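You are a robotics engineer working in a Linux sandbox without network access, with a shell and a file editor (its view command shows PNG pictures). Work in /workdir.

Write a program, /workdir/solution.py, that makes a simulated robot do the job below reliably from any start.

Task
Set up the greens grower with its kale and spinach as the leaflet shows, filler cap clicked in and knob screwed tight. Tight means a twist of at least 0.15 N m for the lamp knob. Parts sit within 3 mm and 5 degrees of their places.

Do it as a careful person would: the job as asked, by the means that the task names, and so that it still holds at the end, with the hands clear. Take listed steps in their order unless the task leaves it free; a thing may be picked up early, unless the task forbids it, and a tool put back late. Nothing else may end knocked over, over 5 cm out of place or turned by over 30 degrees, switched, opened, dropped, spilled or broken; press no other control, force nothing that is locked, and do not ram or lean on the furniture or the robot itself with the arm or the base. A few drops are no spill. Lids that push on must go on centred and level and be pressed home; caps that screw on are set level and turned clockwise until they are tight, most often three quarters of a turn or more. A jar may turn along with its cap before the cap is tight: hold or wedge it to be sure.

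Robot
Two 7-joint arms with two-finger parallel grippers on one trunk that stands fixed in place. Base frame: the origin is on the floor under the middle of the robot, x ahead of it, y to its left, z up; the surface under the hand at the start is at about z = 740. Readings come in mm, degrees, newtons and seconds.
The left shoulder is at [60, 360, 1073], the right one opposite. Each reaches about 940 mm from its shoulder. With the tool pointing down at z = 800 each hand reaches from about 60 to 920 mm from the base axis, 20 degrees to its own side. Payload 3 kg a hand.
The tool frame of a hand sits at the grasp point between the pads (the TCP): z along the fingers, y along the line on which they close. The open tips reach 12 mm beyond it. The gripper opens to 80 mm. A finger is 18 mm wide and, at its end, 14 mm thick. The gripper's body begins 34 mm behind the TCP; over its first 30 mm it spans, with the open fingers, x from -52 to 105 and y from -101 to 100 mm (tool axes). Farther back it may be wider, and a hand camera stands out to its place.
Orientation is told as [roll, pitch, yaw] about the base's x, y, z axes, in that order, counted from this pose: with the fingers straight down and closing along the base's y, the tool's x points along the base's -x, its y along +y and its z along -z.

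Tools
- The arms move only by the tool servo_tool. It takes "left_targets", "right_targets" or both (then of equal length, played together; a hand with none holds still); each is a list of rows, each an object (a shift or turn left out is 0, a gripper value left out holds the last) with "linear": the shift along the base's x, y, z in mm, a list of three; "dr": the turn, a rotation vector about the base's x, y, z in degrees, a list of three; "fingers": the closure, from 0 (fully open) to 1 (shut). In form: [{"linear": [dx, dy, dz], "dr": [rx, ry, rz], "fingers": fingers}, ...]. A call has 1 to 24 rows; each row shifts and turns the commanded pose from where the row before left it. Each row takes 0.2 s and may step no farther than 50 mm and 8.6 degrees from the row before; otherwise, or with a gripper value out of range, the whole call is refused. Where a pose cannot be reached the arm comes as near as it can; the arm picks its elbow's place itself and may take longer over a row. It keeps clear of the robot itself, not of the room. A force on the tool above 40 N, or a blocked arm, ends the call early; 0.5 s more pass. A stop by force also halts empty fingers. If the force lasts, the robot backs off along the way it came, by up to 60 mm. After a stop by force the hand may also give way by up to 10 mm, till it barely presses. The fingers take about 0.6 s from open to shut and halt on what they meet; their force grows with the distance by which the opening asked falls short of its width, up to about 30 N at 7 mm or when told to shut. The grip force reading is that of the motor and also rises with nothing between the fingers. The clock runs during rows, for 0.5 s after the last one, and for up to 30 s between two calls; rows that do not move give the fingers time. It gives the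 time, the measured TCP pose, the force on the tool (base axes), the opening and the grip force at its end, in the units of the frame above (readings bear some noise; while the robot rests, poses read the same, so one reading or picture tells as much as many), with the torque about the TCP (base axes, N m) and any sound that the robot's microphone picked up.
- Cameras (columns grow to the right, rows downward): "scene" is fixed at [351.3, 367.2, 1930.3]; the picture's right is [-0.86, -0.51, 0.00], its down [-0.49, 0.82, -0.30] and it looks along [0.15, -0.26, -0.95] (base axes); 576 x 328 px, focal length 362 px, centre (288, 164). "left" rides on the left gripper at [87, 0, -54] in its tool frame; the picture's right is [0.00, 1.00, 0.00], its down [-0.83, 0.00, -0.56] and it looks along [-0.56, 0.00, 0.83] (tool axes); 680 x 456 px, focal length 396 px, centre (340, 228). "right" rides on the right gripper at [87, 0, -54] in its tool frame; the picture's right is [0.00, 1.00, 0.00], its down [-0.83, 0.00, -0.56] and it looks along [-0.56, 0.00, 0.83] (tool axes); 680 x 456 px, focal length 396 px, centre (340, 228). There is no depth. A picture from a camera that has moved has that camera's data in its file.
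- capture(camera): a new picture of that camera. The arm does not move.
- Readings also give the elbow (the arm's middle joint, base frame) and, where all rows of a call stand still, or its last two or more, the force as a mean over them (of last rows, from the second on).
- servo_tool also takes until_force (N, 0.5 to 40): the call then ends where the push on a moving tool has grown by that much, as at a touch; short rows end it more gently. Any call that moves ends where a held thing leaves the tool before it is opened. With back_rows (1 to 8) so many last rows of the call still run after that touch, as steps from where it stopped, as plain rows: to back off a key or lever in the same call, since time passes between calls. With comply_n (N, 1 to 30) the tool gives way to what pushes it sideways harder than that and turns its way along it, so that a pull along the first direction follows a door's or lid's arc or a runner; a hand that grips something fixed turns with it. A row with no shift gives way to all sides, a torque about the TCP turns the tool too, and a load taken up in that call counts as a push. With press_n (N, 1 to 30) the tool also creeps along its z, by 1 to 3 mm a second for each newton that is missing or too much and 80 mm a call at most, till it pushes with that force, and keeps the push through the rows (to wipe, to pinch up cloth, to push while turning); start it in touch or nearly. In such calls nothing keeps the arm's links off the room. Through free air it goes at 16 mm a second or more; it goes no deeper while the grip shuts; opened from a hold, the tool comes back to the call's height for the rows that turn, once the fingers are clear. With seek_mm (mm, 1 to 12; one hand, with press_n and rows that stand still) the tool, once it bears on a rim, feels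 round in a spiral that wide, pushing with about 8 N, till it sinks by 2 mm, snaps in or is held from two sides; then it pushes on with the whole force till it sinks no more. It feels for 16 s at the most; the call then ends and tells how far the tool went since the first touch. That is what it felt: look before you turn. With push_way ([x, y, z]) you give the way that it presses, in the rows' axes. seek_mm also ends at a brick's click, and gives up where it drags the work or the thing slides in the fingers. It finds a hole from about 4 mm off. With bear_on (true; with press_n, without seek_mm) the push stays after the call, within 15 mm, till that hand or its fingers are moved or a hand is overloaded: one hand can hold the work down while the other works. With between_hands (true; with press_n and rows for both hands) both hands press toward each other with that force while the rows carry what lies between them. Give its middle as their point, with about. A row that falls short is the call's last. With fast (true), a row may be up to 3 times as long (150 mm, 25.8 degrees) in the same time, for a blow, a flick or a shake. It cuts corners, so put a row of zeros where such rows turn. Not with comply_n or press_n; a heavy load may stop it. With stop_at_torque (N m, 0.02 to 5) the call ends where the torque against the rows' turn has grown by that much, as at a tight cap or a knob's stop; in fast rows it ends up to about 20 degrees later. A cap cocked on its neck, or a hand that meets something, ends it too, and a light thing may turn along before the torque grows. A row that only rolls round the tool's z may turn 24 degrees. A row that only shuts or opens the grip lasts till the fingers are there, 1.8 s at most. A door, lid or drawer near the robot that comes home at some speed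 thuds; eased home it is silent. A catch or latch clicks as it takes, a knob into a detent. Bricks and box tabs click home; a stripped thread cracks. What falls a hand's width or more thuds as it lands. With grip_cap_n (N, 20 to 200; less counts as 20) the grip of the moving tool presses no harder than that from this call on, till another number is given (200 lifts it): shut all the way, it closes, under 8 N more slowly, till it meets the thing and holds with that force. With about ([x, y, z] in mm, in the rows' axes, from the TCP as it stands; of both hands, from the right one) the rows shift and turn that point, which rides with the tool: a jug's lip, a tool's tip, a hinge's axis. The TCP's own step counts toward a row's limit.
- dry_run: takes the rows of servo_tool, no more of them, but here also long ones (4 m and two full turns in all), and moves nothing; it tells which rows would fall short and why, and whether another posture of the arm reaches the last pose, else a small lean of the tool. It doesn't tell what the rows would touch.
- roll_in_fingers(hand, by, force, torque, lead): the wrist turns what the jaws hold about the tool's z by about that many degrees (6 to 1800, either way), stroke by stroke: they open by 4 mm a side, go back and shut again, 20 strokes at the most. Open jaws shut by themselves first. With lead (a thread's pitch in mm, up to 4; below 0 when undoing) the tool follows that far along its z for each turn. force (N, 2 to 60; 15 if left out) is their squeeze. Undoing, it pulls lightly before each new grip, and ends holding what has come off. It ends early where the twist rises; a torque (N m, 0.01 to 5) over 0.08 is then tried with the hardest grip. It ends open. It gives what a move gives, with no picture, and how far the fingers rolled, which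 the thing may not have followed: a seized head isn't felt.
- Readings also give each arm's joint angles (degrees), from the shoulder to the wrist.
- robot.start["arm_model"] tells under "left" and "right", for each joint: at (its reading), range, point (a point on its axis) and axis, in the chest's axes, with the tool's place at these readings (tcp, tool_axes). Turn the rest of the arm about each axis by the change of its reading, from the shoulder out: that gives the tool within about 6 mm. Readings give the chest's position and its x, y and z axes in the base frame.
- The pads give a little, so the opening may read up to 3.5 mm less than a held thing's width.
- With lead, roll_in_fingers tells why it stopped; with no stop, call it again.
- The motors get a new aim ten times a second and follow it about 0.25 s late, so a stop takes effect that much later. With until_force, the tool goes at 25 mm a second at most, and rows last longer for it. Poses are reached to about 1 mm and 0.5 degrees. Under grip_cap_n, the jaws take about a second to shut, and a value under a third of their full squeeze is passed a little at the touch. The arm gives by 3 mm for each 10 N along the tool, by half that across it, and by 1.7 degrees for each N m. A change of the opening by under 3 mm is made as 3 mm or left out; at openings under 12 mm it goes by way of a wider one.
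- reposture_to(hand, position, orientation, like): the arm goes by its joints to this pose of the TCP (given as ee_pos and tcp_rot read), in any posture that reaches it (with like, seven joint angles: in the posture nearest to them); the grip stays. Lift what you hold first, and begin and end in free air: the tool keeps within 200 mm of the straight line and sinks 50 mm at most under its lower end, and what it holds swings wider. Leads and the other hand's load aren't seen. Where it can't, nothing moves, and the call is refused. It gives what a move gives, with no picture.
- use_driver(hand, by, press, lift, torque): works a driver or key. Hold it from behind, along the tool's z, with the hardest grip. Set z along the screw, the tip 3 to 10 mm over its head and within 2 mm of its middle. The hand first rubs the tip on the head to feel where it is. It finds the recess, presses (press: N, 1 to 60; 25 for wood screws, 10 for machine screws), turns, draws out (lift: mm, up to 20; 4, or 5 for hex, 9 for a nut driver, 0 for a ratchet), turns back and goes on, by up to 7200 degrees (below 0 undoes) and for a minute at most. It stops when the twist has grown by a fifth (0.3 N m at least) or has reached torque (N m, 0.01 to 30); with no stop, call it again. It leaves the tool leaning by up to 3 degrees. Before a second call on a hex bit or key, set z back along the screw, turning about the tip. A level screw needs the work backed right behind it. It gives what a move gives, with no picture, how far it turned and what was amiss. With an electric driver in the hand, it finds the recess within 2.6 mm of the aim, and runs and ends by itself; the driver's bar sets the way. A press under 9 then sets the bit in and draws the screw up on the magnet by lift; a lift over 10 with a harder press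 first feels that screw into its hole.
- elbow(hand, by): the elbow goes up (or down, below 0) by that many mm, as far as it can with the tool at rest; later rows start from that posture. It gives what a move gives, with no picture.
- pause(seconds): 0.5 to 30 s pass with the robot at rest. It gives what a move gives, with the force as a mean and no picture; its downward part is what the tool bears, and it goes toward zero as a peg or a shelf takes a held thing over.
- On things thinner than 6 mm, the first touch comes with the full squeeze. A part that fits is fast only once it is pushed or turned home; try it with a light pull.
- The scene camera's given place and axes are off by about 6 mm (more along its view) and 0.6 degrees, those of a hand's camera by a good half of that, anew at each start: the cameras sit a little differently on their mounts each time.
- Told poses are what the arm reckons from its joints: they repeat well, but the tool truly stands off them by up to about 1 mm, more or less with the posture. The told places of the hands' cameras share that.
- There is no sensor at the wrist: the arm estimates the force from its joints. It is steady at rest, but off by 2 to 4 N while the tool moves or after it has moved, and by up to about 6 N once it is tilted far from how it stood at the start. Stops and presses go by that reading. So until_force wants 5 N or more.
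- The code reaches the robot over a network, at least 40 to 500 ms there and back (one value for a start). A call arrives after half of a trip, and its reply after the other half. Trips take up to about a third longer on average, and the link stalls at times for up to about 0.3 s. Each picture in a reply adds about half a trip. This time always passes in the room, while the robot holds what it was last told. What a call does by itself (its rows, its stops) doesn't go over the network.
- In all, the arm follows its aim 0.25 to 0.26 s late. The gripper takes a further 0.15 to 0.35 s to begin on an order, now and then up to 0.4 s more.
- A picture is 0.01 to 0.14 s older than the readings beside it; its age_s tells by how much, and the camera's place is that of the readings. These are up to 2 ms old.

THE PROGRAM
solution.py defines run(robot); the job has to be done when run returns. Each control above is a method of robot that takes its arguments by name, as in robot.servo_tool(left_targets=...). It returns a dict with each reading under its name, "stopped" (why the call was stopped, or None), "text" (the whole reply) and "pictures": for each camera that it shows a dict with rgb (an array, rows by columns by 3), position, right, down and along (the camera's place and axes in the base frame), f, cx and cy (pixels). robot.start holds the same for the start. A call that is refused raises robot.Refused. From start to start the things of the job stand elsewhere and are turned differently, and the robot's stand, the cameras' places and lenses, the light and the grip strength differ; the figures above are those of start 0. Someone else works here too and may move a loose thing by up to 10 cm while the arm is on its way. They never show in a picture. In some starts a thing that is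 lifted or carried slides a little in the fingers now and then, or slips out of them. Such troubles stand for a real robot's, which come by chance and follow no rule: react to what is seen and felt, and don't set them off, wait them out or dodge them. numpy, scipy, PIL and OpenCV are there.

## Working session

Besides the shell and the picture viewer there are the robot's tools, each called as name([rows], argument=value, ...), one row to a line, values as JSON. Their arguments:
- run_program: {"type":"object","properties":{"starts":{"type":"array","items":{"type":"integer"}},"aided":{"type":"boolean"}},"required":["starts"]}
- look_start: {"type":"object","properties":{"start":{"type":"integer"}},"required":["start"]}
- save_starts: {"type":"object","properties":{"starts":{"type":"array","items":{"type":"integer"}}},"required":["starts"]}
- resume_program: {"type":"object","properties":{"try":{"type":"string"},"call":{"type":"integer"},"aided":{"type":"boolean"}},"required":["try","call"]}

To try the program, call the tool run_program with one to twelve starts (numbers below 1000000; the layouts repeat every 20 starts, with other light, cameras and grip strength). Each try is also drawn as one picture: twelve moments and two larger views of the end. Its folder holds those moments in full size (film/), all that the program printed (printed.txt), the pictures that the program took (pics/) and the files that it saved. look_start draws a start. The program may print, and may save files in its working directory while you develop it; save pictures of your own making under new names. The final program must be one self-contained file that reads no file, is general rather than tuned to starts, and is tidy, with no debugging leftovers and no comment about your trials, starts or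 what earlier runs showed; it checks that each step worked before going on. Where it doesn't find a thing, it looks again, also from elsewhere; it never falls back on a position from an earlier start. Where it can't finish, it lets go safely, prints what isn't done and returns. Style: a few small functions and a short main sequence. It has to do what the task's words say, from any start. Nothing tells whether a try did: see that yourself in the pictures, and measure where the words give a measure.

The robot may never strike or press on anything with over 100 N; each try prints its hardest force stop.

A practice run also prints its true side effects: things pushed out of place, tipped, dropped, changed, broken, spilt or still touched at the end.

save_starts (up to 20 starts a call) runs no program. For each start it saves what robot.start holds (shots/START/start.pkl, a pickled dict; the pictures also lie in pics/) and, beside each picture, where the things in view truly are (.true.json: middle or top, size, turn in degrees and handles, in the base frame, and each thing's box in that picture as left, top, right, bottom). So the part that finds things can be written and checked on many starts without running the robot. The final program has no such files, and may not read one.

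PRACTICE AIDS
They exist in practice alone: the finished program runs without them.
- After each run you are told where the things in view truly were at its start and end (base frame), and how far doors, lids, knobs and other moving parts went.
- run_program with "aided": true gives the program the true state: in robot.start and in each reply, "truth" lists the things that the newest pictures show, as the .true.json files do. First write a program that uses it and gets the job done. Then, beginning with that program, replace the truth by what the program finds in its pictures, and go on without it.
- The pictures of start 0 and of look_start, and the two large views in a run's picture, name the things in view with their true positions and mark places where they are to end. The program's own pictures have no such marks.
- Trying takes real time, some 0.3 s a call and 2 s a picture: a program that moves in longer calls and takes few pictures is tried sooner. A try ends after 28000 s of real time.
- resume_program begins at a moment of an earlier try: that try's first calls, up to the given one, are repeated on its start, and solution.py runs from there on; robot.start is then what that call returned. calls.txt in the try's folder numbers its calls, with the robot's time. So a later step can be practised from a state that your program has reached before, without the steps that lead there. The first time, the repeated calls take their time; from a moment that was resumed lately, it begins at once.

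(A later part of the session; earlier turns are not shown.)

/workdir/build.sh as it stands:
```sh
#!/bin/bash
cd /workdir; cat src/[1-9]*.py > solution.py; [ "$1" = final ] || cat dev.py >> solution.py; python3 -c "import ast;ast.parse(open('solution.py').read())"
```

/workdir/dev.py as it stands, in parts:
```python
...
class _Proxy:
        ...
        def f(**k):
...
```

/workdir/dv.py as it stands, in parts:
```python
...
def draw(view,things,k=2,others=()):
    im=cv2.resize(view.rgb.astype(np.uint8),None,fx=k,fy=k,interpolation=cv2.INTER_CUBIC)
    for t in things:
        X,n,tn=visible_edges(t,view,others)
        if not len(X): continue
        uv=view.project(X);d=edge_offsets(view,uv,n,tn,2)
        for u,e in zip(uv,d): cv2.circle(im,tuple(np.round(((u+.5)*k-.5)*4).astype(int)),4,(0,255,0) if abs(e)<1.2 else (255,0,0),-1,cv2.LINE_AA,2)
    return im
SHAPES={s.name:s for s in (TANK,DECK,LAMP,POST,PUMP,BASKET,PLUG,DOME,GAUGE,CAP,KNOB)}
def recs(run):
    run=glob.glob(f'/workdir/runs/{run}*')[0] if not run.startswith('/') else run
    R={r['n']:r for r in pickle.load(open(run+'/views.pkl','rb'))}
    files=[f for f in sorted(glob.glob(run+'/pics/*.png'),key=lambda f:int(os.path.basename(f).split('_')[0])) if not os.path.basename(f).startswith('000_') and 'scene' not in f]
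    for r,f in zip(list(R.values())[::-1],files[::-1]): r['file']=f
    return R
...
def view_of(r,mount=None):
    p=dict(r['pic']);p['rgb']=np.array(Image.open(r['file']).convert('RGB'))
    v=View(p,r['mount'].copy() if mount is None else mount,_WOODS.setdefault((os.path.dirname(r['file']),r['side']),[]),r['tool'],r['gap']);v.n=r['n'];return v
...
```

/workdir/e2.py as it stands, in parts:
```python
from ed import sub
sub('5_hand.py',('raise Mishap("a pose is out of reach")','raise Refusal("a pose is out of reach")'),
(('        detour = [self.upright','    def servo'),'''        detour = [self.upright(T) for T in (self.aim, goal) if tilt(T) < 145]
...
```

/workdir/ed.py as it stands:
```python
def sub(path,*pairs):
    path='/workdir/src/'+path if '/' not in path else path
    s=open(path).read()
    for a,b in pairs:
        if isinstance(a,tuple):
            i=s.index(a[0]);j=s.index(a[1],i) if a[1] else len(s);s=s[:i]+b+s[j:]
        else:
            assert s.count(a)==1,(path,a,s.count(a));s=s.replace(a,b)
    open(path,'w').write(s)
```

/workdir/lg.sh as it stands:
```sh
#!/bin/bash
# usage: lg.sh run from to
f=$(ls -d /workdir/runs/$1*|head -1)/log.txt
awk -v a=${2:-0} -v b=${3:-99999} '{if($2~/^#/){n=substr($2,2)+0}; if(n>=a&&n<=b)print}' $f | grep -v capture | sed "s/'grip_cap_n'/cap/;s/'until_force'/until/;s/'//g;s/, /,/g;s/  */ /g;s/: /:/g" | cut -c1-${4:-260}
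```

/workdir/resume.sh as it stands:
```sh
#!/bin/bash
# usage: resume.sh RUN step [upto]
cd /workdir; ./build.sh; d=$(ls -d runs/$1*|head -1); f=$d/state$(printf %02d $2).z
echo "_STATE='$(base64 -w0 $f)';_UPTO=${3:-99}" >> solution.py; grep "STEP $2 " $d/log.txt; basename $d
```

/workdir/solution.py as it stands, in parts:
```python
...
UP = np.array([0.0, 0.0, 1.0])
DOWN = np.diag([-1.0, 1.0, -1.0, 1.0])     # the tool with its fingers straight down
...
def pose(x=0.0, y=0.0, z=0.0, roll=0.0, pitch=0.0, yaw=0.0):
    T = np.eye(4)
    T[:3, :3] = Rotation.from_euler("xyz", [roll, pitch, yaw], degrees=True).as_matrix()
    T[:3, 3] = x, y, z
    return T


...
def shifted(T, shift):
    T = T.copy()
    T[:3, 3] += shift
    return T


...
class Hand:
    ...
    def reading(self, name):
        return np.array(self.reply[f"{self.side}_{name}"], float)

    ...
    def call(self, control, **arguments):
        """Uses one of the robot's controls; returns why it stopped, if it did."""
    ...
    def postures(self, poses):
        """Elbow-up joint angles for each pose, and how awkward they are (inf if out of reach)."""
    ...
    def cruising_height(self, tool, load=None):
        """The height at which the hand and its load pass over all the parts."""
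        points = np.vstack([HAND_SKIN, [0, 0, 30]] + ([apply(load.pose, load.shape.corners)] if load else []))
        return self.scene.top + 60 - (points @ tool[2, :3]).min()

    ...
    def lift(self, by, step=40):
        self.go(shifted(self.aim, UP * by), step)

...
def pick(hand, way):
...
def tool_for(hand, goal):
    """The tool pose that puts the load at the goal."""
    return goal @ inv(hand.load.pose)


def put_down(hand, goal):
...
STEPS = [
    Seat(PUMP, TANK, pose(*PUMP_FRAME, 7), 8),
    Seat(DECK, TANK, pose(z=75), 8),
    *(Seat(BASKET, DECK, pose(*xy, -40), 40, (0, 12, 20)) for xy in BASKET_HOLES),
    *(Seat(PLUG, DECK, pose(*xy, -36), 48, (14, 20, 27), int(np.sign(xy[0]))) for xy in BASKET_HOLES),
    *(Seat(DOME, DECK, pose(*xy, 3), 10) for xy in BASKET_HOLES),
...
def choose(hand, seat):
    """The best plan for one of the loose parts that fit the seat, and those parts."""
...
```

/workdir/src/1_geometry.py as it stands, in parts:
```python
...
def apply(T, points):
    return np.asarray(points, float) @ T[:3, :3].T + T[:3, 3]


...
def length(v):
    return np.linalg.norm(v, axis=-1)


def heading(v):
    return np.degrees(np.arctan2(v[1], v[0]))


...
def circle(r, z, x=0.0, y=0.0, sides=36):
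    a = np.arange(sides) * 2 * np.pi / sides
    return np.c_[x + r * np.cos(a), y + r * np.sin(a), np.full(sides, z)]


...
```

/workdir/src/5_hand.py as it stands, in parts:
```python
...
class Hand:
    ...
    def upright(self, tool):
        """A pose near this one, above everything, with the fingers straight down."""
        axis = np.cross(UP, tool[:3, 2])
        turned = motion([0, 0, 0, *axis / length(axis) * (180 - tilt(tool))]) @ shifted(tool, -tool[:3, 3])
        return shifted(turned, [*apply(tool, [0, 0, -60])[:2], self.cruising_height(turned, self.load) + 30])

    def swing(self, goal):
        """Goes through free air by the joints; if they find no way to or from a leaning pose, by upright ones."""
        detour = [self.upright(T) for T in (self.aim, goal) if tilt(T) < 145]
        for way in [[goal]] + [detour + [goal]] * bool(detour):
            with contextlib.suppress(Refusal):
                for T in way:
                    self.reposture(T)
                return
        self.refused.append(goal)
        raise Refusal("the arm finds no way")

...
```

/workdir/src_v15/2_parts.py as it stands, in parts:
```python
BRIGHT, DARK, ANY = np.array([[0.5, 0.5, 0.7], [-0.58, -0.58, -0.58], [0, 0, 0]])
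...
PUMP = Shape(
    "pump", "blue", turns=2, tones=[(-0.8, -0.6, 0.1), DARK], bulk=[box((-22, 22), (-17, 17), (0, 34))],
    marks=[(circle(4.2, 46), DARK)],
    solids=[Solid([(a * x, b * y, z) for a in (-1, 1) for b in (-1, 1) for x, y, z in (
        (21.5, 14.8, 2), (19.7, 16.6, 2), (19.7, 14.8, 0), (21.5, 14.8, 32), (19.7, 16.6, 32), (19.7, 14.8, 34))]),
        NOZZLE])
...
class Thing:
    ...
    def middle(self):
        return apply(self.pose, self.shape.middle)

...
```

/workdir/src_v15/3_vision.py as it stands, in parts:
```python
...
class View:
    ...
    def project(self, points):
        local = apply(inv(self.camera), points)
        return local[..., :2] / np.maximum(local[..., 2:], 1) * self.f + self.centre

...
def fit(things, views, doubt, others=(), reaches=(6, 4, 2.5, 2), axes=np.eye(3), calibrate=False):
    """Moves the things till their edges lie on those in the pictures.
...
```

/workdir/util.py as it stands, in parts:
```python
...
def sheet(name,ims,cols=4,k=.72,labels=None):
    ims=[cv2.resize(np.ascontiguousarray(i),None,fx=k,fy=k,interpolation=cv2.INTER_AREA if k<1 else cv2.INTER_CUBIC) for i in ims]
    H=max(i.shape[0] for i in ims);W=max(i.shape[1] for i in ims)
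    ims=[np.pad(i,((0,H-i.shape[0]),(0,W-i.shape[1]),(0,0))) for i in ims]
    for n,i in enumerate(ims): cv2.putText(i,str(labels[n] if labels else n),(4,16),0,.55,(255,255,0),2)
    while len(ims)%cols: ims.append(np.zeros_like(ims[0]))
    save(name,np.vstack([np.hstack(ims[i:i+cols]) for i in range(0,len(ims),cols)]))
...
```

```bash
cd /workdir && sed -n '/^def visible_edges/,/^def fit/p' src/3_vision.py; cat > b11.py <<'E'
from dv import *
ims=[];lab=[]
for run,n in (('022_start76',60),('022_start108',67),('022_start77',127),('022_start77',129),('022_start77',120),('022_start108',59)):
    R=recs(run);n=min((m for m in R if any(f['name']=='pump' for f in R[m]['fits'])),key=lambda m:abs(m-n));r=R[n];v=view_of(r);f=[f for f in r['fits'] if f['name']=='pump'][0]
    t=Thing(PUMP,f['after']);c=v.project(t.middle[None])[0];k=3
    im=draw(v,[t],k,[Thing(SHAPES[a],b) for a,b in f['others']]);im=np.pad(im,((300,300),(300,300),(0,0)));x,y=(c*k).astype(int)+300
    ims.append(im[y-250:y+250,x-280:x+280]);lab.append(n)
sheet('a',ims,3,1,lab)
E
python3 b11.py
```

```text
def visible_edges(thing, view, others):
    """The thing's edges that nothing hides: points, normals in the picture and tones."""
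    shape, eye = thing.shape, view.camera[:3, 3]
    own_eye, own = apply(inv(thing.pose), eye), inv(thing.pose)
    loops = [(apply(thing.pose, loop), tone, None) for loop, tone in shape.marks
             if (abs(own_eye[2]) > length(own_eye) / 5 if shape is DOME else own_eye[2] > loop[0, 2])]
    for solid, tone in zip(shape.solids, shape.tones):
        corners = apply(thing.pose, solid.corners)
        hull = cv2.convexHull(view.project(corners).astype(np.float32), returnPoints=False)
        loops.append((corners[hull[:, 0]], tone, solid))
    found = [np.zeros((0, 8))]
    for loop, tone, source in loops:
        points, normals = spread(loop, view)
        keep = view.frames(view.project(points))
        for solid in shape.solids if shape is not DOME else ():
            if solid is not source:
                grow, beyond = (-0.3, 1.0) if source is None else (0.7, np.inf)
                keep &= ~solid.cuts(own_eye, apply(own, points), grow, beyond)
        found.append(np.c_[points, normals, np.tile(tone, (len(points), 1))][keep])
    found = np.vstack(found)
    found = found[in_sight(found[:, :3], thing, view, others)]
    return found[:, :3], found[:, 3:5], found[:, 5:]


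def hidden(points, eye, bodies, grow=0.5):
    """Which of the points the posed bodies hide from the eye."""
    points = np.atleast_2d(points)
    cuts = [body.cuts(apply(inv(T), eye), apply(inv(T), points), grow) for T, body in bodies]
    return np.any([np.zeros(len(points))] + cuts, axis=0)


def in_sight(points, thing, view, others):
    """Which points of the thing neither the hands nor the other things hide."""
    eye = view.camera[:3, 3]
    way = (thing.middle - eye) / length(thing.middle - eye)
    in_line = [o for o in others if o is not thing and o.shape is not DOME
               and length(np.cross(o.middle - eye, way)) < (thing.shape.size + o.shape.size) / 2]
    return ~(hidden(points, eye, view.screens, 2.5) | hidden(points, eye, bodies_of(in_line)))


def edge_offsets(view, pixels, normals, tones, reach):
    """How many pixels farther out each edge really lies; NaN where there is none."""
    steps = np.arange(-reach - 1.5, reach + 1.6, 0.5)
    line = pixels[:, None] + normals[:, None] * steps[:, None]
    across = (normals[:, ::-1] * [1, -1])[:, None]
    profile = sum(view.sample(view.rgb, line + k * across, cv2.INTER_CUBIC) for k in (-1, 0, 1)) / 3
    change = profile[:, :-2] - profile[:, 2:]
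    fall = np.where(tones.any(1)[:, None], (change * tones[:, None]).sum(-1), length(change) / 2)
    before, here, after, steps = fall[:, :-2], fall[:, 1:-1], fall[:, 2:], steps[2:-2]
    merit = np.where((here >= before) & (here > after) & (here > 6), here, 0) * np.exp(-(steps / reach) ** 2)
    best = np.arange(len(merit)), merit.argmax(1)
    bend = np.minimum(before[best] - 2 * here[best] + after[best], -1e-6)
    return np.where(merit[best] > 0, steps[best[1]] + (before[best] - after[best]) / bend / 4, np.nan)


def edge_equations(thing, view, others, reach):
    """The edges' offsets and how they change with a motion of the thing and of the camera."""
    points, normals, tones = visible_edges(thing, view, others)
    if not len(points):
        return np.zeros(0), np.zeros((0, 6)), np.zeros((0, 6))
    offsets = edge_offsets(view, view.project(points), normals, tones, reach)
    camera = view.camera
    local = apply(inv(camera), points)
    slope = np.c_[normals, -(normals * local[:, :2]).sum(1) / local[:, 2]] * view.f / local[:, 2:]
    world = slope @ camera[:3, :3].T
    return (offsets, np.c_[world, np.radians(np.cross(points - thing.middle, world))],
            -np.c_[slope, np.radians(np.cross(local, slope))])


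def robust_step(offsets, slopes, weights, drift, doubt, scale):
    """The least-squares step that heeds the prior and passes over stray edges."""
    good = ~np.isnan(offsets)
    offsets, slopes, step = offsets[good], slopes[good], np.zeros(len(doubt))
    for _ in range(5):
        weighted = slopes.T * weights[good] / (1 + ((offsets - slopes @ step) / scale) ** 2)
        step = np.linalg.solve(weighted @ slopes + np.diag(doubt ** -2), weighted @ offsets - drift / doubt ** 2)
    return step


def support(matched, slopes):
    """The share of the edges that were matched; less if those across one of the thing's axes were not."""
    share = matched.sum() / max(len(matched), 15)
    across = (slopes / length(slopes)[:, None]) ** 2
    return min(share, 0.25 + ((matched @ across + 2 * share) / (across.sum(0) + 2)).min())


def fit(things, views, doubt, others=(), reaches=(6, 4, 2.5, 2), axes=np.eye(3), calibrate=False):
```

View /workdir/v/a.png

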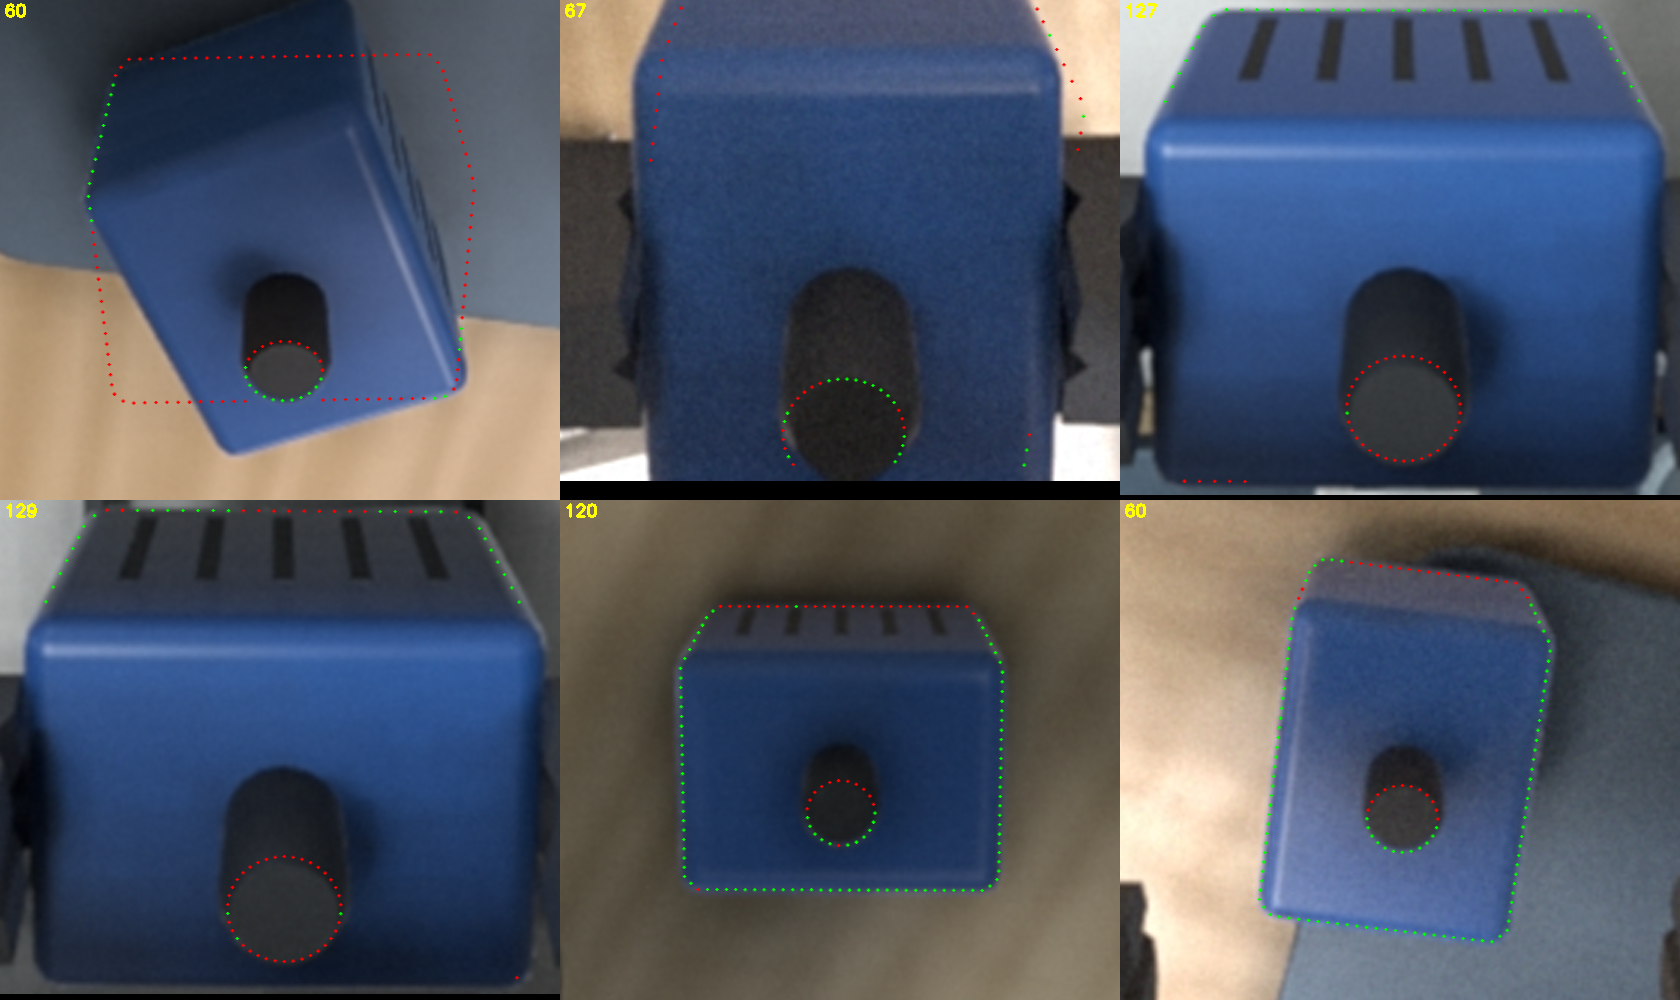

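```bash
cd /workdir && ls runs/022_start76 | head -30 | tr '\n' ' '; grep -E "parts|near|stock" runs/022_start76/log.txt | cut -c1-300 | head -5; cat > b12.py <<'E'
from dv import *
import dataclasses
opts={'now':([(-0.8,-0.6,0.1),DARK],DARK),'markany':([(-0.8,-0.6,0.1),DARK],ANY),'any':([ANY,DARK],ANY),'nomark':([ANY,DARK],None),'bl-nomark':([(-0.8,-0.6,0.1),DARK],None)}
rows=[]
for run in sorted(glob.glob('runs/02[12]*')+glob.glob('runs/019*')):
    R=recs('/workdir/'+run)
    for n,r in R.items():
        fs=[f for f in r['fits'] if f['name']=='pump']
        if not fs or 'file' not in r: continue
        f=fs[0];v=view_of(r);row=[]
        for k,(tones,m) in opts.items():
            PUMP.tones=tones;PUMP.marks=[(circle(4.2,46),m)] if m is not None else []
            t=Thing(PUMP,f['before'].copy());fit([t],[v],f['doubt'],[Thing(SHAPES[a],b) for a,b in f['others']],reaches=(12,8,5,3,2),axes=f['axes'])
            row+=[t.support,length(t.middle-apply(f['after'],PUMP.middle))]
        rows.append(row+[f['doubt'][0]])
rows=np.array(rows)
for d in np.unique(rows[:,-1]):
    r=rows[rows[:,-1]==d];print('doubt',d,len(r))
    for i,k in enumerate(opts): print('  ',k,np.percentile(r[:,2*i],(0,10,25,50,90)).round(2),np.percentile(r[:,2*i+1],(50,90,100)).round(2))
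E
python3 b12.py
```

```text
calls.txt film film.png log.txt pics printed.txt solution.py state00.z state01.z state02.z state03.z state04.z state05.z state06.z state07.z state08.z state09.z state10.z state11.z state12.z state13.z state14.z state15.z state16.z state17.z state18.z state60.z views.pkl 41 parts [('pos', 465, 523, 763, 90, 0.89), ('lam', 548, 528, 760, 0, 0.89)]
41 parts []
41 near [('dec', 678, 539, 765, 0, 0.82), ('pos', 465, 523, 763, 90, 0.95), ('lam', 548, 528, 760, 0, 0.9), ('fil', 713, -54, 758, 0, 0.99), ('bas', 480, 22, 774, 0, 0.96), ('bas', 482, -55, 774, 0, 1.0), ('dom', 641, -54, 766, 0, 0.89), ('dom', 641, 18, 766, 0, 0.92), ('pum', 707, 31, 771, 0, 0.81)
123 parts [('fil', 714, -53, 758, 0, 0.95), ('kno', 699, -151, 758, 0, 0.92), ('plu', 790, -140, 751, 86, 0.93, 0.24), ('dom', 642, -197, 766, 0, 0.88), ('plu', 582, 43, 781, 0, 0.75, -0.61), ('bas', 510, -166, 774, 0, 0.83), ('dom', 642, -125, 766, 0, 0.82), ('bas', 482, -54, 774, 0, 0.8), ('plu', 
123 parts [('dom', 641, 19, 766, 0, 0.68), ('pum', 707, 32, 771, 0, 0.46)]
doubt 1.5 39
   now [0.36 0.56 0.77 0.86 0.99] [0.04 0.18 0.98]
   markany [0.27 0.72 0.81 0.87 0.99] [0.08 0.2  0.96]
   any [0.2  0.72 0.82 0.89 0.99] [0.14 0.49 0.88]
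   nomark [0.46 0.76 0.92 0.96 1.  ] [0.14 0.56 1.66]
   bl-nomark [0.46 0.72 0.9  0.95 1.  ] [0.06 0.2  1.56]
doubt 2.0 16
   now [0.51 0.55 0.62 0.7  0.89] [0.01 0.95 4.9 ]
   markany [0.41 0.57 0.63 0.7  0.94] [0.07 0.88 4.63]
   any [0.58 0.71 0.73 0.81 0.94] [0.74 1.64 1.76]
   nomark [0.4  0.63 0.75 0.83 1.  ] [0.8  1.65 2.08]
   bl-nomark [0.4  0.56 0.62 0.74 1.  ] [0.12 0.89 5.17]
doubt 4.0 24
   now [0.23 0.71 0.75 0.89 0.93] [0. 0. 0.]
   markany [0.31 0.73 0.79 0.9  0.96] [0.01 0.07 0.26]
   any [0.27 0.71 0.76 0.86 0.94] [0.31 0.46 0.74]
   nomark [0.13 0.75 0.82 0.9  0.98] [0.38 0.64 1.3 ]
   bl-nomark [0.18 0.7  0.8  0.98 1.  ] [0.05 0.09 1.28]
```

```bash
cd /workdir && python3 - <<'E'
from ed import sub
sub('2_parts.py',('marks=[(circle(4.2, 46), DARK)],','marks=[(circle(4.2, 46), ANY)],'))
E
grep -E "STEP|REFUSED" runs/022_start72/log.txt | cut -c1-60 | sed -n 6,14p; ./resume.sh 022_start72 7 9
```

```text
270 STEP 5 basket after call 150
293 STEP 6 kale plug after call 169
315 STEP 7 kale plug after call 188
337 STEP 8 spinach plug after call 207
360 STEP 9 spinach plug after call 226
377    #237 REFUSED reposture_to it found no way there; noth
379    #239 REFUSED reposture_to it found no way there; noth
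380    #241 REFUSED reposture_to it found no way there; noth
382    #243 REFUSED reposture_to it found no way there; noth
315 STEP 7 kale plug after call 188
022_start72
```

```bash
cd /workdir && ./resume.sh 022_start72 9 10
```

```text
360 STEP 9 spinach plug after call 226
022_start72
```

resume_program(try="022_start72", call=226)

```text
start 72: the program ran to its end; ended at 551 s after 106 calls; force stops 0; side effects: none; picture: runs/023_start72/film.png
truly, at the start (base frame, mm): grower tank middle [605.0, 160.0, 775.0], turned -90.0 degrees; water pump middle [713.0, -32.0, 771.0], turned -90.0 degrees; planting deck middle [678.0, 455.0, 765.0], turned -93.0 degrees; net basket middle [493.0, -32.0, 774.0], turned -90.0 degrees; kale plug middle [542.0, -56.0, 773.0], turned -173.0 degrees; clear dome middle [616.0, -11.0, 767.0], turned 85.0 degrees; net basket middle [493.0, -104.0, 774.0], turned -90.0 degrees; kale plug middle [725.0, 37.0, 765.0], turned -48.0 degrees; clear dome middle [659.0, -88.0, 767.0], turned 171.0 degrees; net basket middle [493.0, -176.0, 774.0], turned -90.0 degrees; spinach plug middle [788.0, -128.0, 751.0], turned 86.0 degrees; clear dome middle [641.0, -176.0, 767.0], turned -90.0 degrees; net basket middle [469.0, -260.0, 774.0], turned 32.0 degrees; spinach plug middle [553.0, -151.0, 773.0], turned 150.0 degrees; clear dome middle [626.0, -242.0, 767.0], turned -154.0 degrees; water gauge middle [713.0, -248.0, 784.0], turned -90.0 degrees
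truly, at the end (base frame, mm): grower tank middle [535.0, 153.0, 775.0], turned -89.0 degrees; planting deck middle [517.0, 152.0, 820.0], turned -89.0 degrees; net basket middle [534.0, 182.0, 801.0], turned -70.0 degrees; kale plug middle [533.0, 181.0, 804.0], turned -151.0 degrees; clear dome middle [616.0, -11.0, 767.0], turned 85.0 degrees; net basket middle [533.0, 242.0, 801.0], turned -68.0 degrees; kale plug middle [532.0, 242.0, 804.0], turned -25.0 degrees; clear dome middle [659.0, -88.0, 767.0], turned 171.0 degrees; net basket middle [535.0, 122.0, 801.0], turned -59.0 degrees; spinach plug middle [535.0, 64.0, 804.0], turned -102.0 degrees; clear dome middle [641.0, -176.0, 767.0], turned -90.0 degrees; net basket middle [535.0, 63.0, 801.0], turned 73.0 degrees; spinach plug middle [534.0, 121.0, 804.0], turned -179.0 degrees; clear dome middle [626.0, -242.0, 767.0], turned -154.0 degrees; water gauge middle [713.0, -248.0, 784.0], turned -90.0 degrees; lamp post middle [465.0, 470.0, 763.0], turned 30.0 degrees
EXC KeyError('upto')
```

```bash
cd /workdir && ./lg.sh 023 0 999 200 | grep -v " fit " | head -60
```

```text
0 STEP 9 spinach plug after call 226
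0 plan spinach plug 160
363 #227 servo r {n:2,d:[0.0,0.0,41.9]} [534.0,121.3,934.1] [-0.3,0.2,50.7] F [0.9,-0.1,-1.9] g 34.1 0.0 
368 #228 repos r {} [805.1,-129.5,933.7] [0.0,-0.3,177.8] F [-1.1,-0.7,-1.4] g 34.1 0.1 
369 #229 servo r {n:1,d:[0,0,0],f:0.57} [804.9,-129.6,934.9] [0.0,-0.3,178.3] F [-0.9,-0.7,-1.9] g 34.1 0.0 
370 #230 servo r {n:3,d:[0.0,0.0,-114.9]} [804.8,-129.1,819.4] [0.0,0.0,178.3] F [-0.1,0.2,-1.5] g 34.1 0.1 
371 #232 servo r {n:1,d:[-0.4,-0.4,-29.9]} [804.0,-129.4,789.6] [-0.1,0.8,178.2] F [0.7,-0.5,-1.0] g 34.1 0.0 
373 #233 servo r {until:8,n:6,d:[0.0,0.0,-30.0]} [804.3,-129.6,759.4] [-0.1,0.8,178.3] F [0.0,-0.2,-1.1] g 34.1 0.1 
375 #234 servo r {cap:20,n:2,d:[0,0,0],f:1.0} [804.2,-129.6,759.2] [-0.1,0.8,178.3] F [0.1,-0.4,-1.3] g 23.8 20.2 
376 #235 servo r {n:3,d:[0.0,0.0,30.0]} [804.4,-129.4,789.8] [-0.1,0.8,178.3] F [1.2,-1.3,-1.5] g 23.8 19.3 
377 #236 servo r {n:4,d:[0.0,0.0,144.8]} [804.3,-129.6,933.5] [-0.1,0.7,178.3] F [1.0,-0.7,-2.1] g 23.8 19.6 
377 #237 REFUSED reposture_to it found no way there; nothing moved [535.0,54.0,986.0] [4.0,86.0,-86.0] [24.0,21.0,3.0,124.0,109.0,72.0,33.0]
377 MISHAP the arm finds no way
378 #238 repos r {} [804.1,-129.9,933.8] [-0.1,0.8,178.3] F [0.5,-0.3,-1.5] g 23.8 19.5 
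380 #239 servo r {n:4,d:[0.0,0.0,-150.0]} [804.6,-129.8,784.0] [-0.1,0.8,178.2] F [0.3,0.3,-1.5] g 23.8 19.7 
382 #240 servo r {until:5,n:7,d:[0.0,0.0,-26.0]} [804.1,-129.4,759.0] [-0.1,0.8,178.3] F [0.6,-0.6,-0.7] g 23.8 19.8 
383 #241 servo r {n:1,d:[0,0,0],f:0.58} [804.1,-129.4,758.1] [-0.1,0.8,178.3] F [0.3,-0.5,-0.8] g 33.8 0.1 
384 #242 servo r {n:3,d:[0.0,0.0,40.0]} [804.5,-129.8,797.5] [-0.1,0.8,178.2] F [-0.4,-1.6,-0.8] g 33.8 0.0 
386 #243 servo r {n:4,d:[0.0,0.0,136.0]} [803.4,-129.7,933.6] [-0.1,0.8,178.3] F [-0.5,-1.4,-1.8] g 33.8 0.0 
390 #244 repos r {} [459.1,93.4,1015.0] [0.1,-0.2,44.9] F [-0.9,-0.1,-0.8] g 33.8 0.1 
392 #245 servo r {n:1,d:[0,0,0],f:0.0} [459.2,93.3,1015.0] [0.1,-0.2,44.9] F [-0.9,-0.2,-1.0] g 79.9 0.1 
395 #247 repos r {} [556.9,80.9,1015.6] [-0.1,0.1,120.1] F [0.6,-1.1,-0.2] g 79.9 0.0 
398 #249 repos r {} [736.1,-147.6,1010.2] [0.0,7.9,15.0] F [-0.9,-0.4,-2.1] g 79.9 0.0 
401 #251 repos r {} [804.1,-200.6,1009.6] [0.0,7.7,89.9] F [-0.9,-1.5,-2.4] g 79.9 0.1 
406 #253 repos r {} [768.8,-68.5,1011.0] [0.2,7.9,-60.0] F [0.2,-0.3,-0.8] g 79.9 0.0 
406 plan spinach plug 240
415 #255 repos r {} [804.7,-129.7,933.9] [0.0,0.0,178.1] F [0.3,0.1,-1.1] g 79.9 0.1 
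417 #256 servo r {n:1,d:[0,0,0],f:0.57} [804.7,-129.6,933.9] [0.0,0.0,178.1] F [0.2,0.1,-1.1] g 33.8 0.0 
418 #257 servo r {n:3,d:[0.0,0.0,-109.8]} [804.6,-129.6,825.1] [-0.1,0.0,178.1] F [-0.5,-1.2,-0.7] g 33.8 0.1 
419 #259 servo r {n:1,d:[-0.6,-0.7,-29.9]} [804.6,-130.2,795.1] [-0.1,0.2,176.7] F [1.0,-1.9,-1.7] g 33.8 0.0 
421 #260 servo r {until:8,n:6,d:[0.0,0.0,-30.0]} [803.9,-130.4,765.3] [-0.1,0.2,176.7] F [1.2,0.2,-2.0] g 33.8 0.1 
423 #261 servo r {cap:20,n:2,d:[0,0,0],f:1.0} [803.9,-130.5,764.9] [-0.1,0.2,176.7] F [0.9,0.2,-2.3] g 23.8 19.4 
424 #262 servo r {n:3,d:[0.0,0.0,30.0]} [803.7,-130.1,794.0] [-0.1,0.2,176.7] F [0.7,0.4,-1.6] g 23.8 19.7 
425 #263 servo r {n:4,d:[0.0,0.0,139.8]} [803.3,-130.3,933.8] [-0.1,0.1,176.7] F [1.5,-0.5,-2.4] g 23.8 19.8 
425 #264 REFUSED reposture_to it found no way there; nothing moved [531.0,49.0,984.0] [0.0,85.0,-109.0] [31.0,15.0,1.0,132.0,134.0,60.0,23.0]
425 MISHAP the arm finds no way
426 #265 repos r {} [803.5,-130.1,934.0] [-0.1,0.2,176.7] F [1.6,-0.1,-1.9] g 23.8 20.1 
428 #266 servo r {n:4,d:[0.0,0.0,-144.3]} [803.9,-129.9,789.6] [-0.1,0.2,176.7] F [-0.4,-0.7,-1.0] g 23.8 19.9 
430 #267 servo r {until:5,n:7,d:[0.0,0.0,-26.0]} [803.6,-129.7,764.7] [-0.1,0.2,176.7] F [-0.9,-1.4,0.8] g 23.5 19.4 
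431 #268 servo r {n:1,d:[0,0,0],f:0.58} [803.6,-129.8,763.5] [-0.1,0.2,176.7] F [-0.3,-1.5,-0.2] g 33.6 0.0 
432 #269 servo r {n:3,d:[0.0,0.0,40.0]} [803.9,-130.4,803.2] [-0.1,0.2,176.7] F [0.4,-1.2,-1.4] g 33.6 0.0 
434 #270 servo r {n:4,d:[0.0,0.0,130.3]} [803.3,-130.6,934.3] [-0.1,0.2,176.7] F [0.9,-1.8,-1.6] g 33.6 0.0 
439 #271 repos r {} [459.3,93.8,1014.9] [0.0,-0.2,45.2] F [0.3,-0.6,-1.7] g 33.6 0.1 
440 #272 servo r {n:1,d:[0,0,0],f:0.0} [459.4,93.7,1014.9] [0.0,-0.2,45.1] F [0.3,-0.8,-1.7] g 79.9 0.1 
443 #274 repos r {} [557.3,80.7,1014.8] [0.0,0.2,119.8] F [1.7,-1.5,-1.9] g 79.9 0.2 
446 #276 repos r {} [735.5,-148.9,1009.9] [0.1,8.2,14.8] F [0.6,-1.0,-2.0] g 79.9 0.1 
449 #278 repos r {} [803.6,-200.9,1010.1] [0.2,7.9,90.1] F [2.1,-1.9,-4.1] g 79.9 0.1 
453 #280 repos r {} [767.7,-69.1,1010.1] [-0.1,8.1,-60.1] F [-1.0,-1.5,-0.8] g 79.9 0.1 
453 plan spinach plug 9999
453 aside right plug 85 to (90,False) [384.49002112 117.19468807] True
468 #282 repos r {} [803.5,-130.1,933.9] [0.0,0.0,-3.2] F [0.9,-1.2,-0.1] g 79.9 0.0 
470 #283 servo r {n:1,d:[0,0,0],f:0.57} [803.6,-130.2,934.2] [0.0,0.0,-3.3] F [0.9,-1.0,-0.1] g 33.8 0.0 
471 #284 servo r {n:3,d:[0.0,0.0,-119.8]} [803.6,-130.0,814.5] [0.0,0.0,-3.3] F [0.4,-2.1,-1.8] g 33.8 0.0 
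472 #286 servo r {n:1,d:[0.4,0.5,-30.1]} [804.5,-129.6,786.5] [0.0,0.0,-6.0] F [0.2,-1.2,-0.8] g 33.8 0.1 
474 #287 servo r {until:8,n:6,d:[0.0,0.0,-30.0]} [804.4,-129.6,755.1] [0.0,0.1,-6.0] F [1.5,-0.4,-0.9] g 33.8 0.0 
475 #288 servo r {cap:20,n:2,d:[0,0,0],f:1.0} [804.3,-129.7,754.7] [-0.1,0.1,-6.0] F [1.6,-0.2,-1.1] g 24.0 20.0 
477 #289 servo r {n:3,d:[0.0,0.0,30.0]} [804.2,-130.0,784.8] [-0.1,0.1,-6.0] F [1.3,-2.1,-1.4] g 24.0 20.1 
478 #290 servo r {n:4,d:[0.0,0.0,149.8]} [804.7,-130.1,933.6] [-0.1,0.2,-6.0] F [1.0,-2.1,-1.9] g 24.0 19.4 
482 #291 repos r {} [343.2,118.2,934.2] [0.1,4.7,178.4] F [0.6,-0.9,-1.0] g 24.0 20.1 
484 #292 servo r {n:4,d:[0.0,0.0,-153.3]} [343.3,118.8,780.9] [-0.3,4.9,178.7] F [-0.3,-1.3,0.8] g 24.0 19.9 
```

```bash
cd /workdir && ./resume.sh 022_start72 9 9 && cat >> solution.py <<'E'
def _EXP(L,R):
    seat=STEPS[9];way=choose(R,seat);pick(R,way)
    goal=shifted(tool_for(R,way.goal),UP*78);goal=shifted(goal,UP*max(0,R.cruising_height(goal,R.load)-goal[2,3]))
    R.lift(R.cruising_height(R.aim,R.load)-R.aim[2,3]);start=R.aim
    def tr(name,T,like=True):
        q,c=R.postures([T]);a=Rotation.from_matrix((T@DOWN)[:3,:3]).as_euler('xyz',degrees=True)
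        try:
            R.call(R.robot.reposture_to,hand='right',position=T[:3,3].tolist(),orientation=a.tolist(),**({'like':q[0].tolist()} if like else {}));R.aim=T
            print(name,'ok',R.reading('joint angles').round());return True
        except Refusal as e: print(name,'refused',q.round(),c);return False
    qg=R.postures([goal])[0][0]
    for name,T,like in (('z+40',shifted(goal,UP*40),1),('z+90',shifted(goal,UP*90),1),('z-40',shifted(goal,UP*-40),1),('nolike',goal,0)):
        if tr(name,T,like): 
            if not tr('back',start): break
    for yaw in (0,-45,60,130):
        via=pose(*apply(goal,[0,0,-60])[:2],965,yaw=yaw)@DOWN
        if tr('via%d'%yaw,via) and tr('  goal',goal): tr('  back',via)
    tr('start',start);put_down(R,R.source)
E
```

```text
360 STEP 9 spinach plug after call 226
022_start72
```

resume_program(try="022_start72", call=226)

```text
start 72: the program ran to its end; ended at 435 s after 32 calls; force stops 0; side effects: none; picture: runs/024_start72/film.png
truly, at the start (base frame, mm): grower tank middle [605.0, 160.0, 775.0], turned -90.0 degrees; water pump middle [713.0, -32.0, 771.0], turned -90.0 degrees; planting deck middle [678.0, 455.0, 765.0], turned -93.0 degrees; net basket middle [493.0, -32.0, 774.0], turned -90.0 degrees; kale plug middle [542.0, -56.0, 773.0], turned -173.0 degrees; clear dome middle [616.0, -11.0, 767.0], turned 85.0 degrees; net basket middle [493.0, -104.0, 774.0], turned -90.0 degrees; kale plug middle [725.0, 37.0, 765.0], turned -48.0 degrees; clear dome middle [659.0, -88.0, 767.0], turned 171.0 degrees; net basket middle [493.0, -176.0, 774.0], turned -90.0 degrees; spinach plug middle [788.0, -128.0, 751.0], turned 86.0 degrees; clear dome middle [641.0, -176.0, 767.0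], turned -90.0 degrees; net basket middle [469.0, -260.0, 774.0], turned 32.0 degrees; spinach plug middle [553.0, -151.0, 773.0], turned 150.0 degrees; clear dome middle [626.0, -242.0, 767.0], turned -154.0 degrees; water gauge middle [713.0, -248.0, 784.0], turned -90.0 degrees
truly, at the end (base frame, mm): grower tank middle [535.0, 153.0, 775.0], turned -89.0 degrees; planting deck middle [517.0, 152.0, 820.0], turned -89.0 degrees; net basket middle [534.0, 182.0, 801.0], turned -70.0 degrees; kale plug middle [533.0, 181.0, 804.0], turned -151.0 degrees; clear dome middle [616.0, -11.0, 767.0], turned 85.0 degrees; net basket middle [533.0, 242.0, 801.0], turned -68.0 degrees; kale plug middle [532.0, 242.0, 804.0], turned -25.0 degrees; clear dome middle [659.0, -88.0, 767.0], turned 171.0 degrees; net basket middle [535.0, 122.0, 801.0], turned -59.0 degrees; spinach plug middle [788.0, -128.0, 751.0], turned 85.0 degrees; clear dome middle [641.0, -176.0, 767.0], turned -90.0 degrees; net basket middle [535.0, 62.0, 801.0], turned 73.0 degrees; spinach plug middle [534.0, 121.0, 804.0], turned -179.0 degrees; clear dome middle [626.0, -242.0, 767.0], turned -154.0 degrees; water gauge middle [713.0, -248.0, 784.0], turned -90.0 degrees; lamp post middle [465.0, 470.0, 763.0], turned 30.0 degrees
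z+40 refused [[ 25.  16.   2. 125. 108.  70.  37.]] [27.18426078]
z+90 refused [[ 26.  11.   1. 125. 106.  69.  43.]] [26.78564392]
z-40 refused [[ 23.  26.   3. 122. 109.  73.  29.]] [27.96317783]
nolike refused [[ 24.  21.   2. 124. 109.  72.  33.]] [27.54926697]
via0 ok [ 38.  15.  -2. 116.   1.  50.  36.]
  goal ok [ 22.  21.   4. 124. 108.  71.  33.]
  back ok [ 37.  14.  -1. 116.   0.  50.  36.]
via-45 ok [ 37.  15.  -1. 116.   0.  50.  81.]
  goal ok [ 21.  21.   6. 124. 108.  71.  33.]
  back ok [ 36.  15.   0. 116.   0.  50.  81.]
via60 ok [ 36.  15.   1. 116.  -0.  50. -23.]
  goal ok [ 22.  21.   4. 124. 108.  71.  33.]
  back ok [ 36.  15.   0. 116.  -0.  50. -23.]
via130 ok [ 34.  15.   3. 116.  -1.  50. -92.]
  goal ok [ 22.  21.   5. 124. 108.  71.  33.]
  back ok [ 34.  15.   3. 116.  -1.  50. -93.]
start ok [  18.   52.   -1.   58.    1.   68. -161.]
EXC KeyError('upto')
```

```bash
cd /workdir && python3 - <<'E'
from ed import sub
sub('5_hand.py',(('        axis = np.cross(UP, tool','    def swing'),'''        spot = apply(tool, [0, 0, -60])[:2]
        down = pose(*spot, yaw=heading(spot - self.shoulder[:2])) @ DOWN
        return shifted(down, UP * (self.cruising_height(down, self.load) + 30))

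'''))
E
./resume.sh 022_start72 9 10
```

```text
360 STEP 9 spinach plug after call 226
022_start72
```

resume_program(try="022_start72", call=226)

```text
start 72: the program ran to its end; ended at 415 s after 30 calls; force stops 0; side effects: none; picture: runs/025_start72/film.png
truly, at the start (base frame, mm): grower tank middle [605.0, 160.0, 775.0], turned -90.0 degrees; water pump middle [713.0, -32.0, 771.0], turned -90.0 degrees; planting deck middle [678.0, 455.0, 765.0], turned -93.0 degrees; net basket middle [493.0, -32.0, 774.0], turned -90.0 degrees; kale plug middle [542.0, -56.0, 773.0], turned -173.0 degrees; clear dome middle [616.0, -11.0, 767.0], turned 85.0 degrees; net basket middle [493.0, -104.0, 774.0], turned -90.0 degrees; kale plug middle [725.0, 37.0, 765.0], turned -48.0 degrees; clear dome middle [659.0, -88.0, 767.0], turned 171.0 degrees; net basket middle [493.0, -176.0, 774.0], turned -90.0 degrees; spinach plug middle [788.0, -128.0, 751.0], turned 86.0 degrees; clear dome middle [641.0, -176.0, 767.0], turned -90.0 degrees; net basket middle [469.0, -260.0, 774.0], turned 32.0 degrees; spinach plug middle [553.0, -151.0, 773.0], turned 150.0 degrees; clear dome middle [626.0, -242.0, 767.0], turned -154.0 degrees; water gauge middle [713.0, -248.0, 784.0], turned -90.0 degrees
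truly, at the end (base frame, mm): grower tank middle [535.0, 153.0, 775.0], turned -89.0 degrees; planting deck middle [517.0, 152.0, 820.0], turned -89.0 degrees; net basket middle [534.0, 182.0, 801.0], turned -70.0 degrees; kale plug middle [533.0, 181.0, 804.0], turned -151.0 degrees; clear dome middle [616.0, -11.0, 767.0], turned 85.0 degrees; net basket middle [533.0, 242.0, 801.0], turned -68.0 degrees; kale plug middle [532.0, 242.0, 804.0], turned -25.0 degrees; clear dome middle [659.0, -88.0, 767.0], turned 171.0 degrees; net basket middle [535.0, 122.0, 801.0], turned -59.0 degrees; spinach plug middle [534.0, 62.0, 804.0], turned 153.0 degrees; clear dome middle [641.0, -176.0, 767.0], turned -90.0 degrees; net basket middle [535.0, 62.0, 801.0], turned 73.0 degrees; spinach plug middle [534.0, 121.0, 804.0], turned -179.0 degrees; clear dome middle [626.0, -242.0, 767.0], turned -154.0 degrees; water gauge middle [713.0, -248.0, 784.0], turned -90.0 degrees; lamp post middle [465.0, 470.0, 763.0], turned 30.0 degrees
EXC KeyError('upto')
```

```bash
cd /workdir && ./lg.sh 025 236 999 200 | grep -v " fit " | head -30; ./resume.sh 022_start77 16
```

```text
377 #236 servo r {n:4,d:[0.0,0.0,144.9]} [805.1,-129.8,934.3] [-0.1,0.6,178.1] F [1.0,-1.0,-0.3] g 24.0 20.2 
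377 #237 REFUSED reposture_to it found no way there; nothing moved [535.0,54.0,986.0] [1.0,86.0,-89.0] [24.0,21.0,3.0,124.0,109.0,72.0,33.0]
382 #238 repos r {} [535.9,-6.3,964.1] [0.1,0.0,36.7] F [0.9,-1.3,-1.7] g 24.0 19.5 
386 #239 repos r {} [535.5,53.2,986.3] [0.0,86.2,-89.6] F [1.0,-4.1,-1.1] g 24.0 20.2 
387 #240 servo r {n:3,d:[0.0,0.0,-95.7]} [535.9,53.7,890.9] [0.9,86.3,-88.7] F [1.2,-2.4,-1.2] g 24.0 19.5 
389 #241 repos l {} [490.6,229.3,1083.5] [-0.1,-7.8,-75.2] F [0.5,0.3,-1.4] g 22.1 0.0 
391 #242 servo l {n:1,d:[0,0,0],f:0.0} [490.5,229.6,1083.5] [-0.1,-7.9,-75.1] F [0.3,0.4,-1.3] g 79.7 0.2 
395 #244 repos l {} [366.9,16.2,1083.2] [0.2,-8.1,14.8] F [1.1,-1.0,-0.2] g 79.7 0.1 
398 #246 repos l {} [379.6,540.3,1060.2] [-0.2,-0.2,0.0] F [2.2,-0.2,1.3] g 79.7 0.0 
400 #247 servo r {n:2,d:[0.8,1.7,-18.2]} [536.5,55.6,872.4] [0.8,86.3,-88.8] F [0.6,-2.7,-0.2] g 24.0 19.9 
402 #248 servo r {until:6,n:9,d:[0.0,0.0,-32.0]} [535.9,54.9,840.3] [0.1,86.2,-89.5] F [1.1,-3.3,0.1] g 24.0 20.2 
402 depth spinach plug [-0.36 -0.55 19.97]
403 #249 servo r {n:1,d:[0,0,0],f:0.57} [535.9,54.9,840.2] [0.3,86.2,-89.3] F [1.0,-3.3,0.1] g 33.8 0.2 
405 #250 servo r {n:4,d:[0.0,0.0,50.0]} [536.3,55.3,890.1] [-0.2,86.1,-89.8] F [2.4,-2.3,-0.4] g 33.8 0.1 
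406 #251 servo r {n:3,d:[0.0,0.0,95.8]} [536.6,55.4,986.2] [0.1,86.1,-89.6] F [2.0,-3.5,-0.7] g 33.8 0.0 
409 #252 repos r {} [458.9,96.8,1015.5] [-0.1,0.1,44.9] F [1.2,-1.7,-2.8] g 33.8 0.0 
411 #253 servo r {n:1,d:[0,0,0],f:0.0} [458.9,96.9,1015.5] [-0.2,0.0,45.0] F [1.3,-1.5,-2.7] g 79.9 0.2 
414 #255 repos r {} [556.2,83.4,1014.9] [0.2,0.0,120.1] F [1.3,-1.1,-1.0] g 79.9 0.1 
414 plant [0. 0.95 0. ]
414 Traceback (most recent call last):
 File "solution.py",line 1942,in run
 try:(_resume if _STATE else _run)(_Proxy(robot))
 ~~~~~~~~~~~~~~~~~~~~~~~~~~~~~^^^^^^^^^^^^^^^
 File "solution.py",line 1928,in _resume
 assemble(*H)
 ~~~~~~~~^^^^
 File "solution.py",line 1801,in assemble
 (recover if troubled else install)(left if seat.shape in KIT["left"] else right,seat)
 ~~~~~~~~~~~~~~~~~~~~~~~~~~~~~~~~~~^^^^^^^^^^^^^^^^^^^^^^^^^^^^^^^^^^^^^^^^^^^^^^^^^^^^
 File "solution.py",line 1903,in install
874 STEP 16 post after call 452
022_start77
```

resume_program(try="022_start77", call=452)

```text
start 77: the program ran to its end; ended at 1222 s after 98 calls; force stops 0; side effects: none; picture: runs/026_start77/film.png
truly, at the start (base frame, mm): grower tank middle [667.0, 109.0, 775.0], turned 172.0 degrees; water pump middle [763.0, -82.0, 771.0], turned -90.0 degrees; planting deck middle [717.0, 423.0, 765.0], turned -94.0 degrees; net basket middle [543.0, -82.0, 774.0], turned -90.0 degrees; kale plug middle [639.0, -197.0, 773.0], turned 121.0 degrees; clear dome middle [674.0, -64.0, 767.0], turned -8.0 degrees; net basket middle [527.0, -162.0, 774.0], turned 16.0 degrees; kale plug middle [774.0, -24.0, 765.0], turned 100.0 degrees; clear dome middle [691.0, -154.0, 767.0], turned -90.0 degrees; net basket middle [543.0, -226.0, 774.0], turned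 -90.0 degrees; spinach plug middle [799.0, -369.0, 751.0], turned -8.0 degrees; clear dome middle [691.0, -226.0, 767.0], turned -90.0 degrees; net basket middle [481.0, -356.0, 758.0], turned 105.0 degrees; spinach plug middle [599.0, -140.0, 773.0], turned 83.0 degrees; clear dome middle [588.0, -311.0, 767.0], turned -173.0 degrees; water gauge middle [763.0, -298.0, 784.0], turned -90.0 degrees
truly, at the end (base frame, mm): grower tank middle [596.0, 54.0, 775.0], turned 178.0 degrees; planting deck middle [597.0, 72.0, 820.0], turned 178.0 degrees; net basket middle [626.0, 52.0, 801.0], turned -77.0 degrees; kale plug middle [687.0, 52.0, 804.0], turned 150.0 degrees; clear dome middle [506.0, 57.0, 837.0], turned -81.0 degrees; kale plug middle [627.0, 52.0, 804.0], turned 112.0 degrees; clear dome middle [626.0, 52.0, 837.0], turned -149.0 degrees; net basket middle [566.0, 55.0, 801.0], turned -63.0 degrees; spinach plug middle [506.0, 58.0, 804.0], turned 19.0 degrees; clear dome middle [566.0, 55.0, 837.0], turned -63.0 degrees; net basket middle [507.0, 57.0, 801.0], turned -25.0 degrees; spinach plug middle [566.0, 55.0, 804.0], turned 100.0 degrees; clear dome middle [686.0, 51.0, 837.0], turned -145.0 degrees; lamp post middle [594.0, -4.0, 863.0], turned -2.0 degrees; lamp hood middle [596.0, 35.0, 941.0], turned 176.0 degrees; filler cap middle [518.0, 108.0, 818.0], turned -32.0 degrees
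```

```bash
cd /workdir && ./lg.sh 026 0 999 200 | grep -vE " fit |repos|servo" | head -30
```

```text
0 STEP 16 post after call 452
886 plan post 9999
886 aside left post 90 to (90,False) [ 455.11007566 -172.29099983] True
928 inspect (pos,394,-90,748,90,0.0) [(pos,394,-88,748,90,0.85)]
928 plan post 95
972 depth post [ 0.26 -0.33 0.19]
986 seated post [-0.4 0.4 0.3] 0.1 0.94 0.91
986 STEP 17 lamp after call 507
986 plan lamp 11
1012 depth lamp [ 0.29 -0.38 -0.03]
1015 seated lamp [ 0. 0.6 -0.3] 1.6 0.63 0.99
1015 STEP 18 knob after call 525
1015 plan knob 1
1046 depth knob [0.61 0.34 7.15]
1111 #543 roll_ r {by:1200,force:25,torque:0.22,lead:1.25} [590.8,-4.6,975.0] [1.3,0.2,-72.3] F [0.2,1.5,0.5] g 44.9 0.1 fingers rolled:1010.0 / strokes:7
1111 screw [-2.79 -1.66 4.25]
1175 #544 roll_ r {by:1200,force:25,torque:0.22,lead:1.25} [590.6,-5.8,972.4] [1.9,0.0,-72.4] F [1.0,0.8,2.0] g 45.1 0.2 fingers rolled:900.0 / strokes:6
1175 screw [-2.99 -2.86 1.65]
1214 #545 roll_ r {by:1200,force:25,torque:0.22,lead:1.25} [591.4,-6.2,972.7] [-1.6,-1.2,64.6] F [1.6,1.4,-0.6] g 45.6 0.1 STOP the twist at the wrist rose to the torque asked for fingers rolled:251.0
1214 screw [-2.19 -3.26 1.95]
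1216 seated knob [-1.2 -0.6 -0.5] 0.4 0.97 0.99
```

```bash
cd /workdir && ./build.sh
```

```text
(no output)
```

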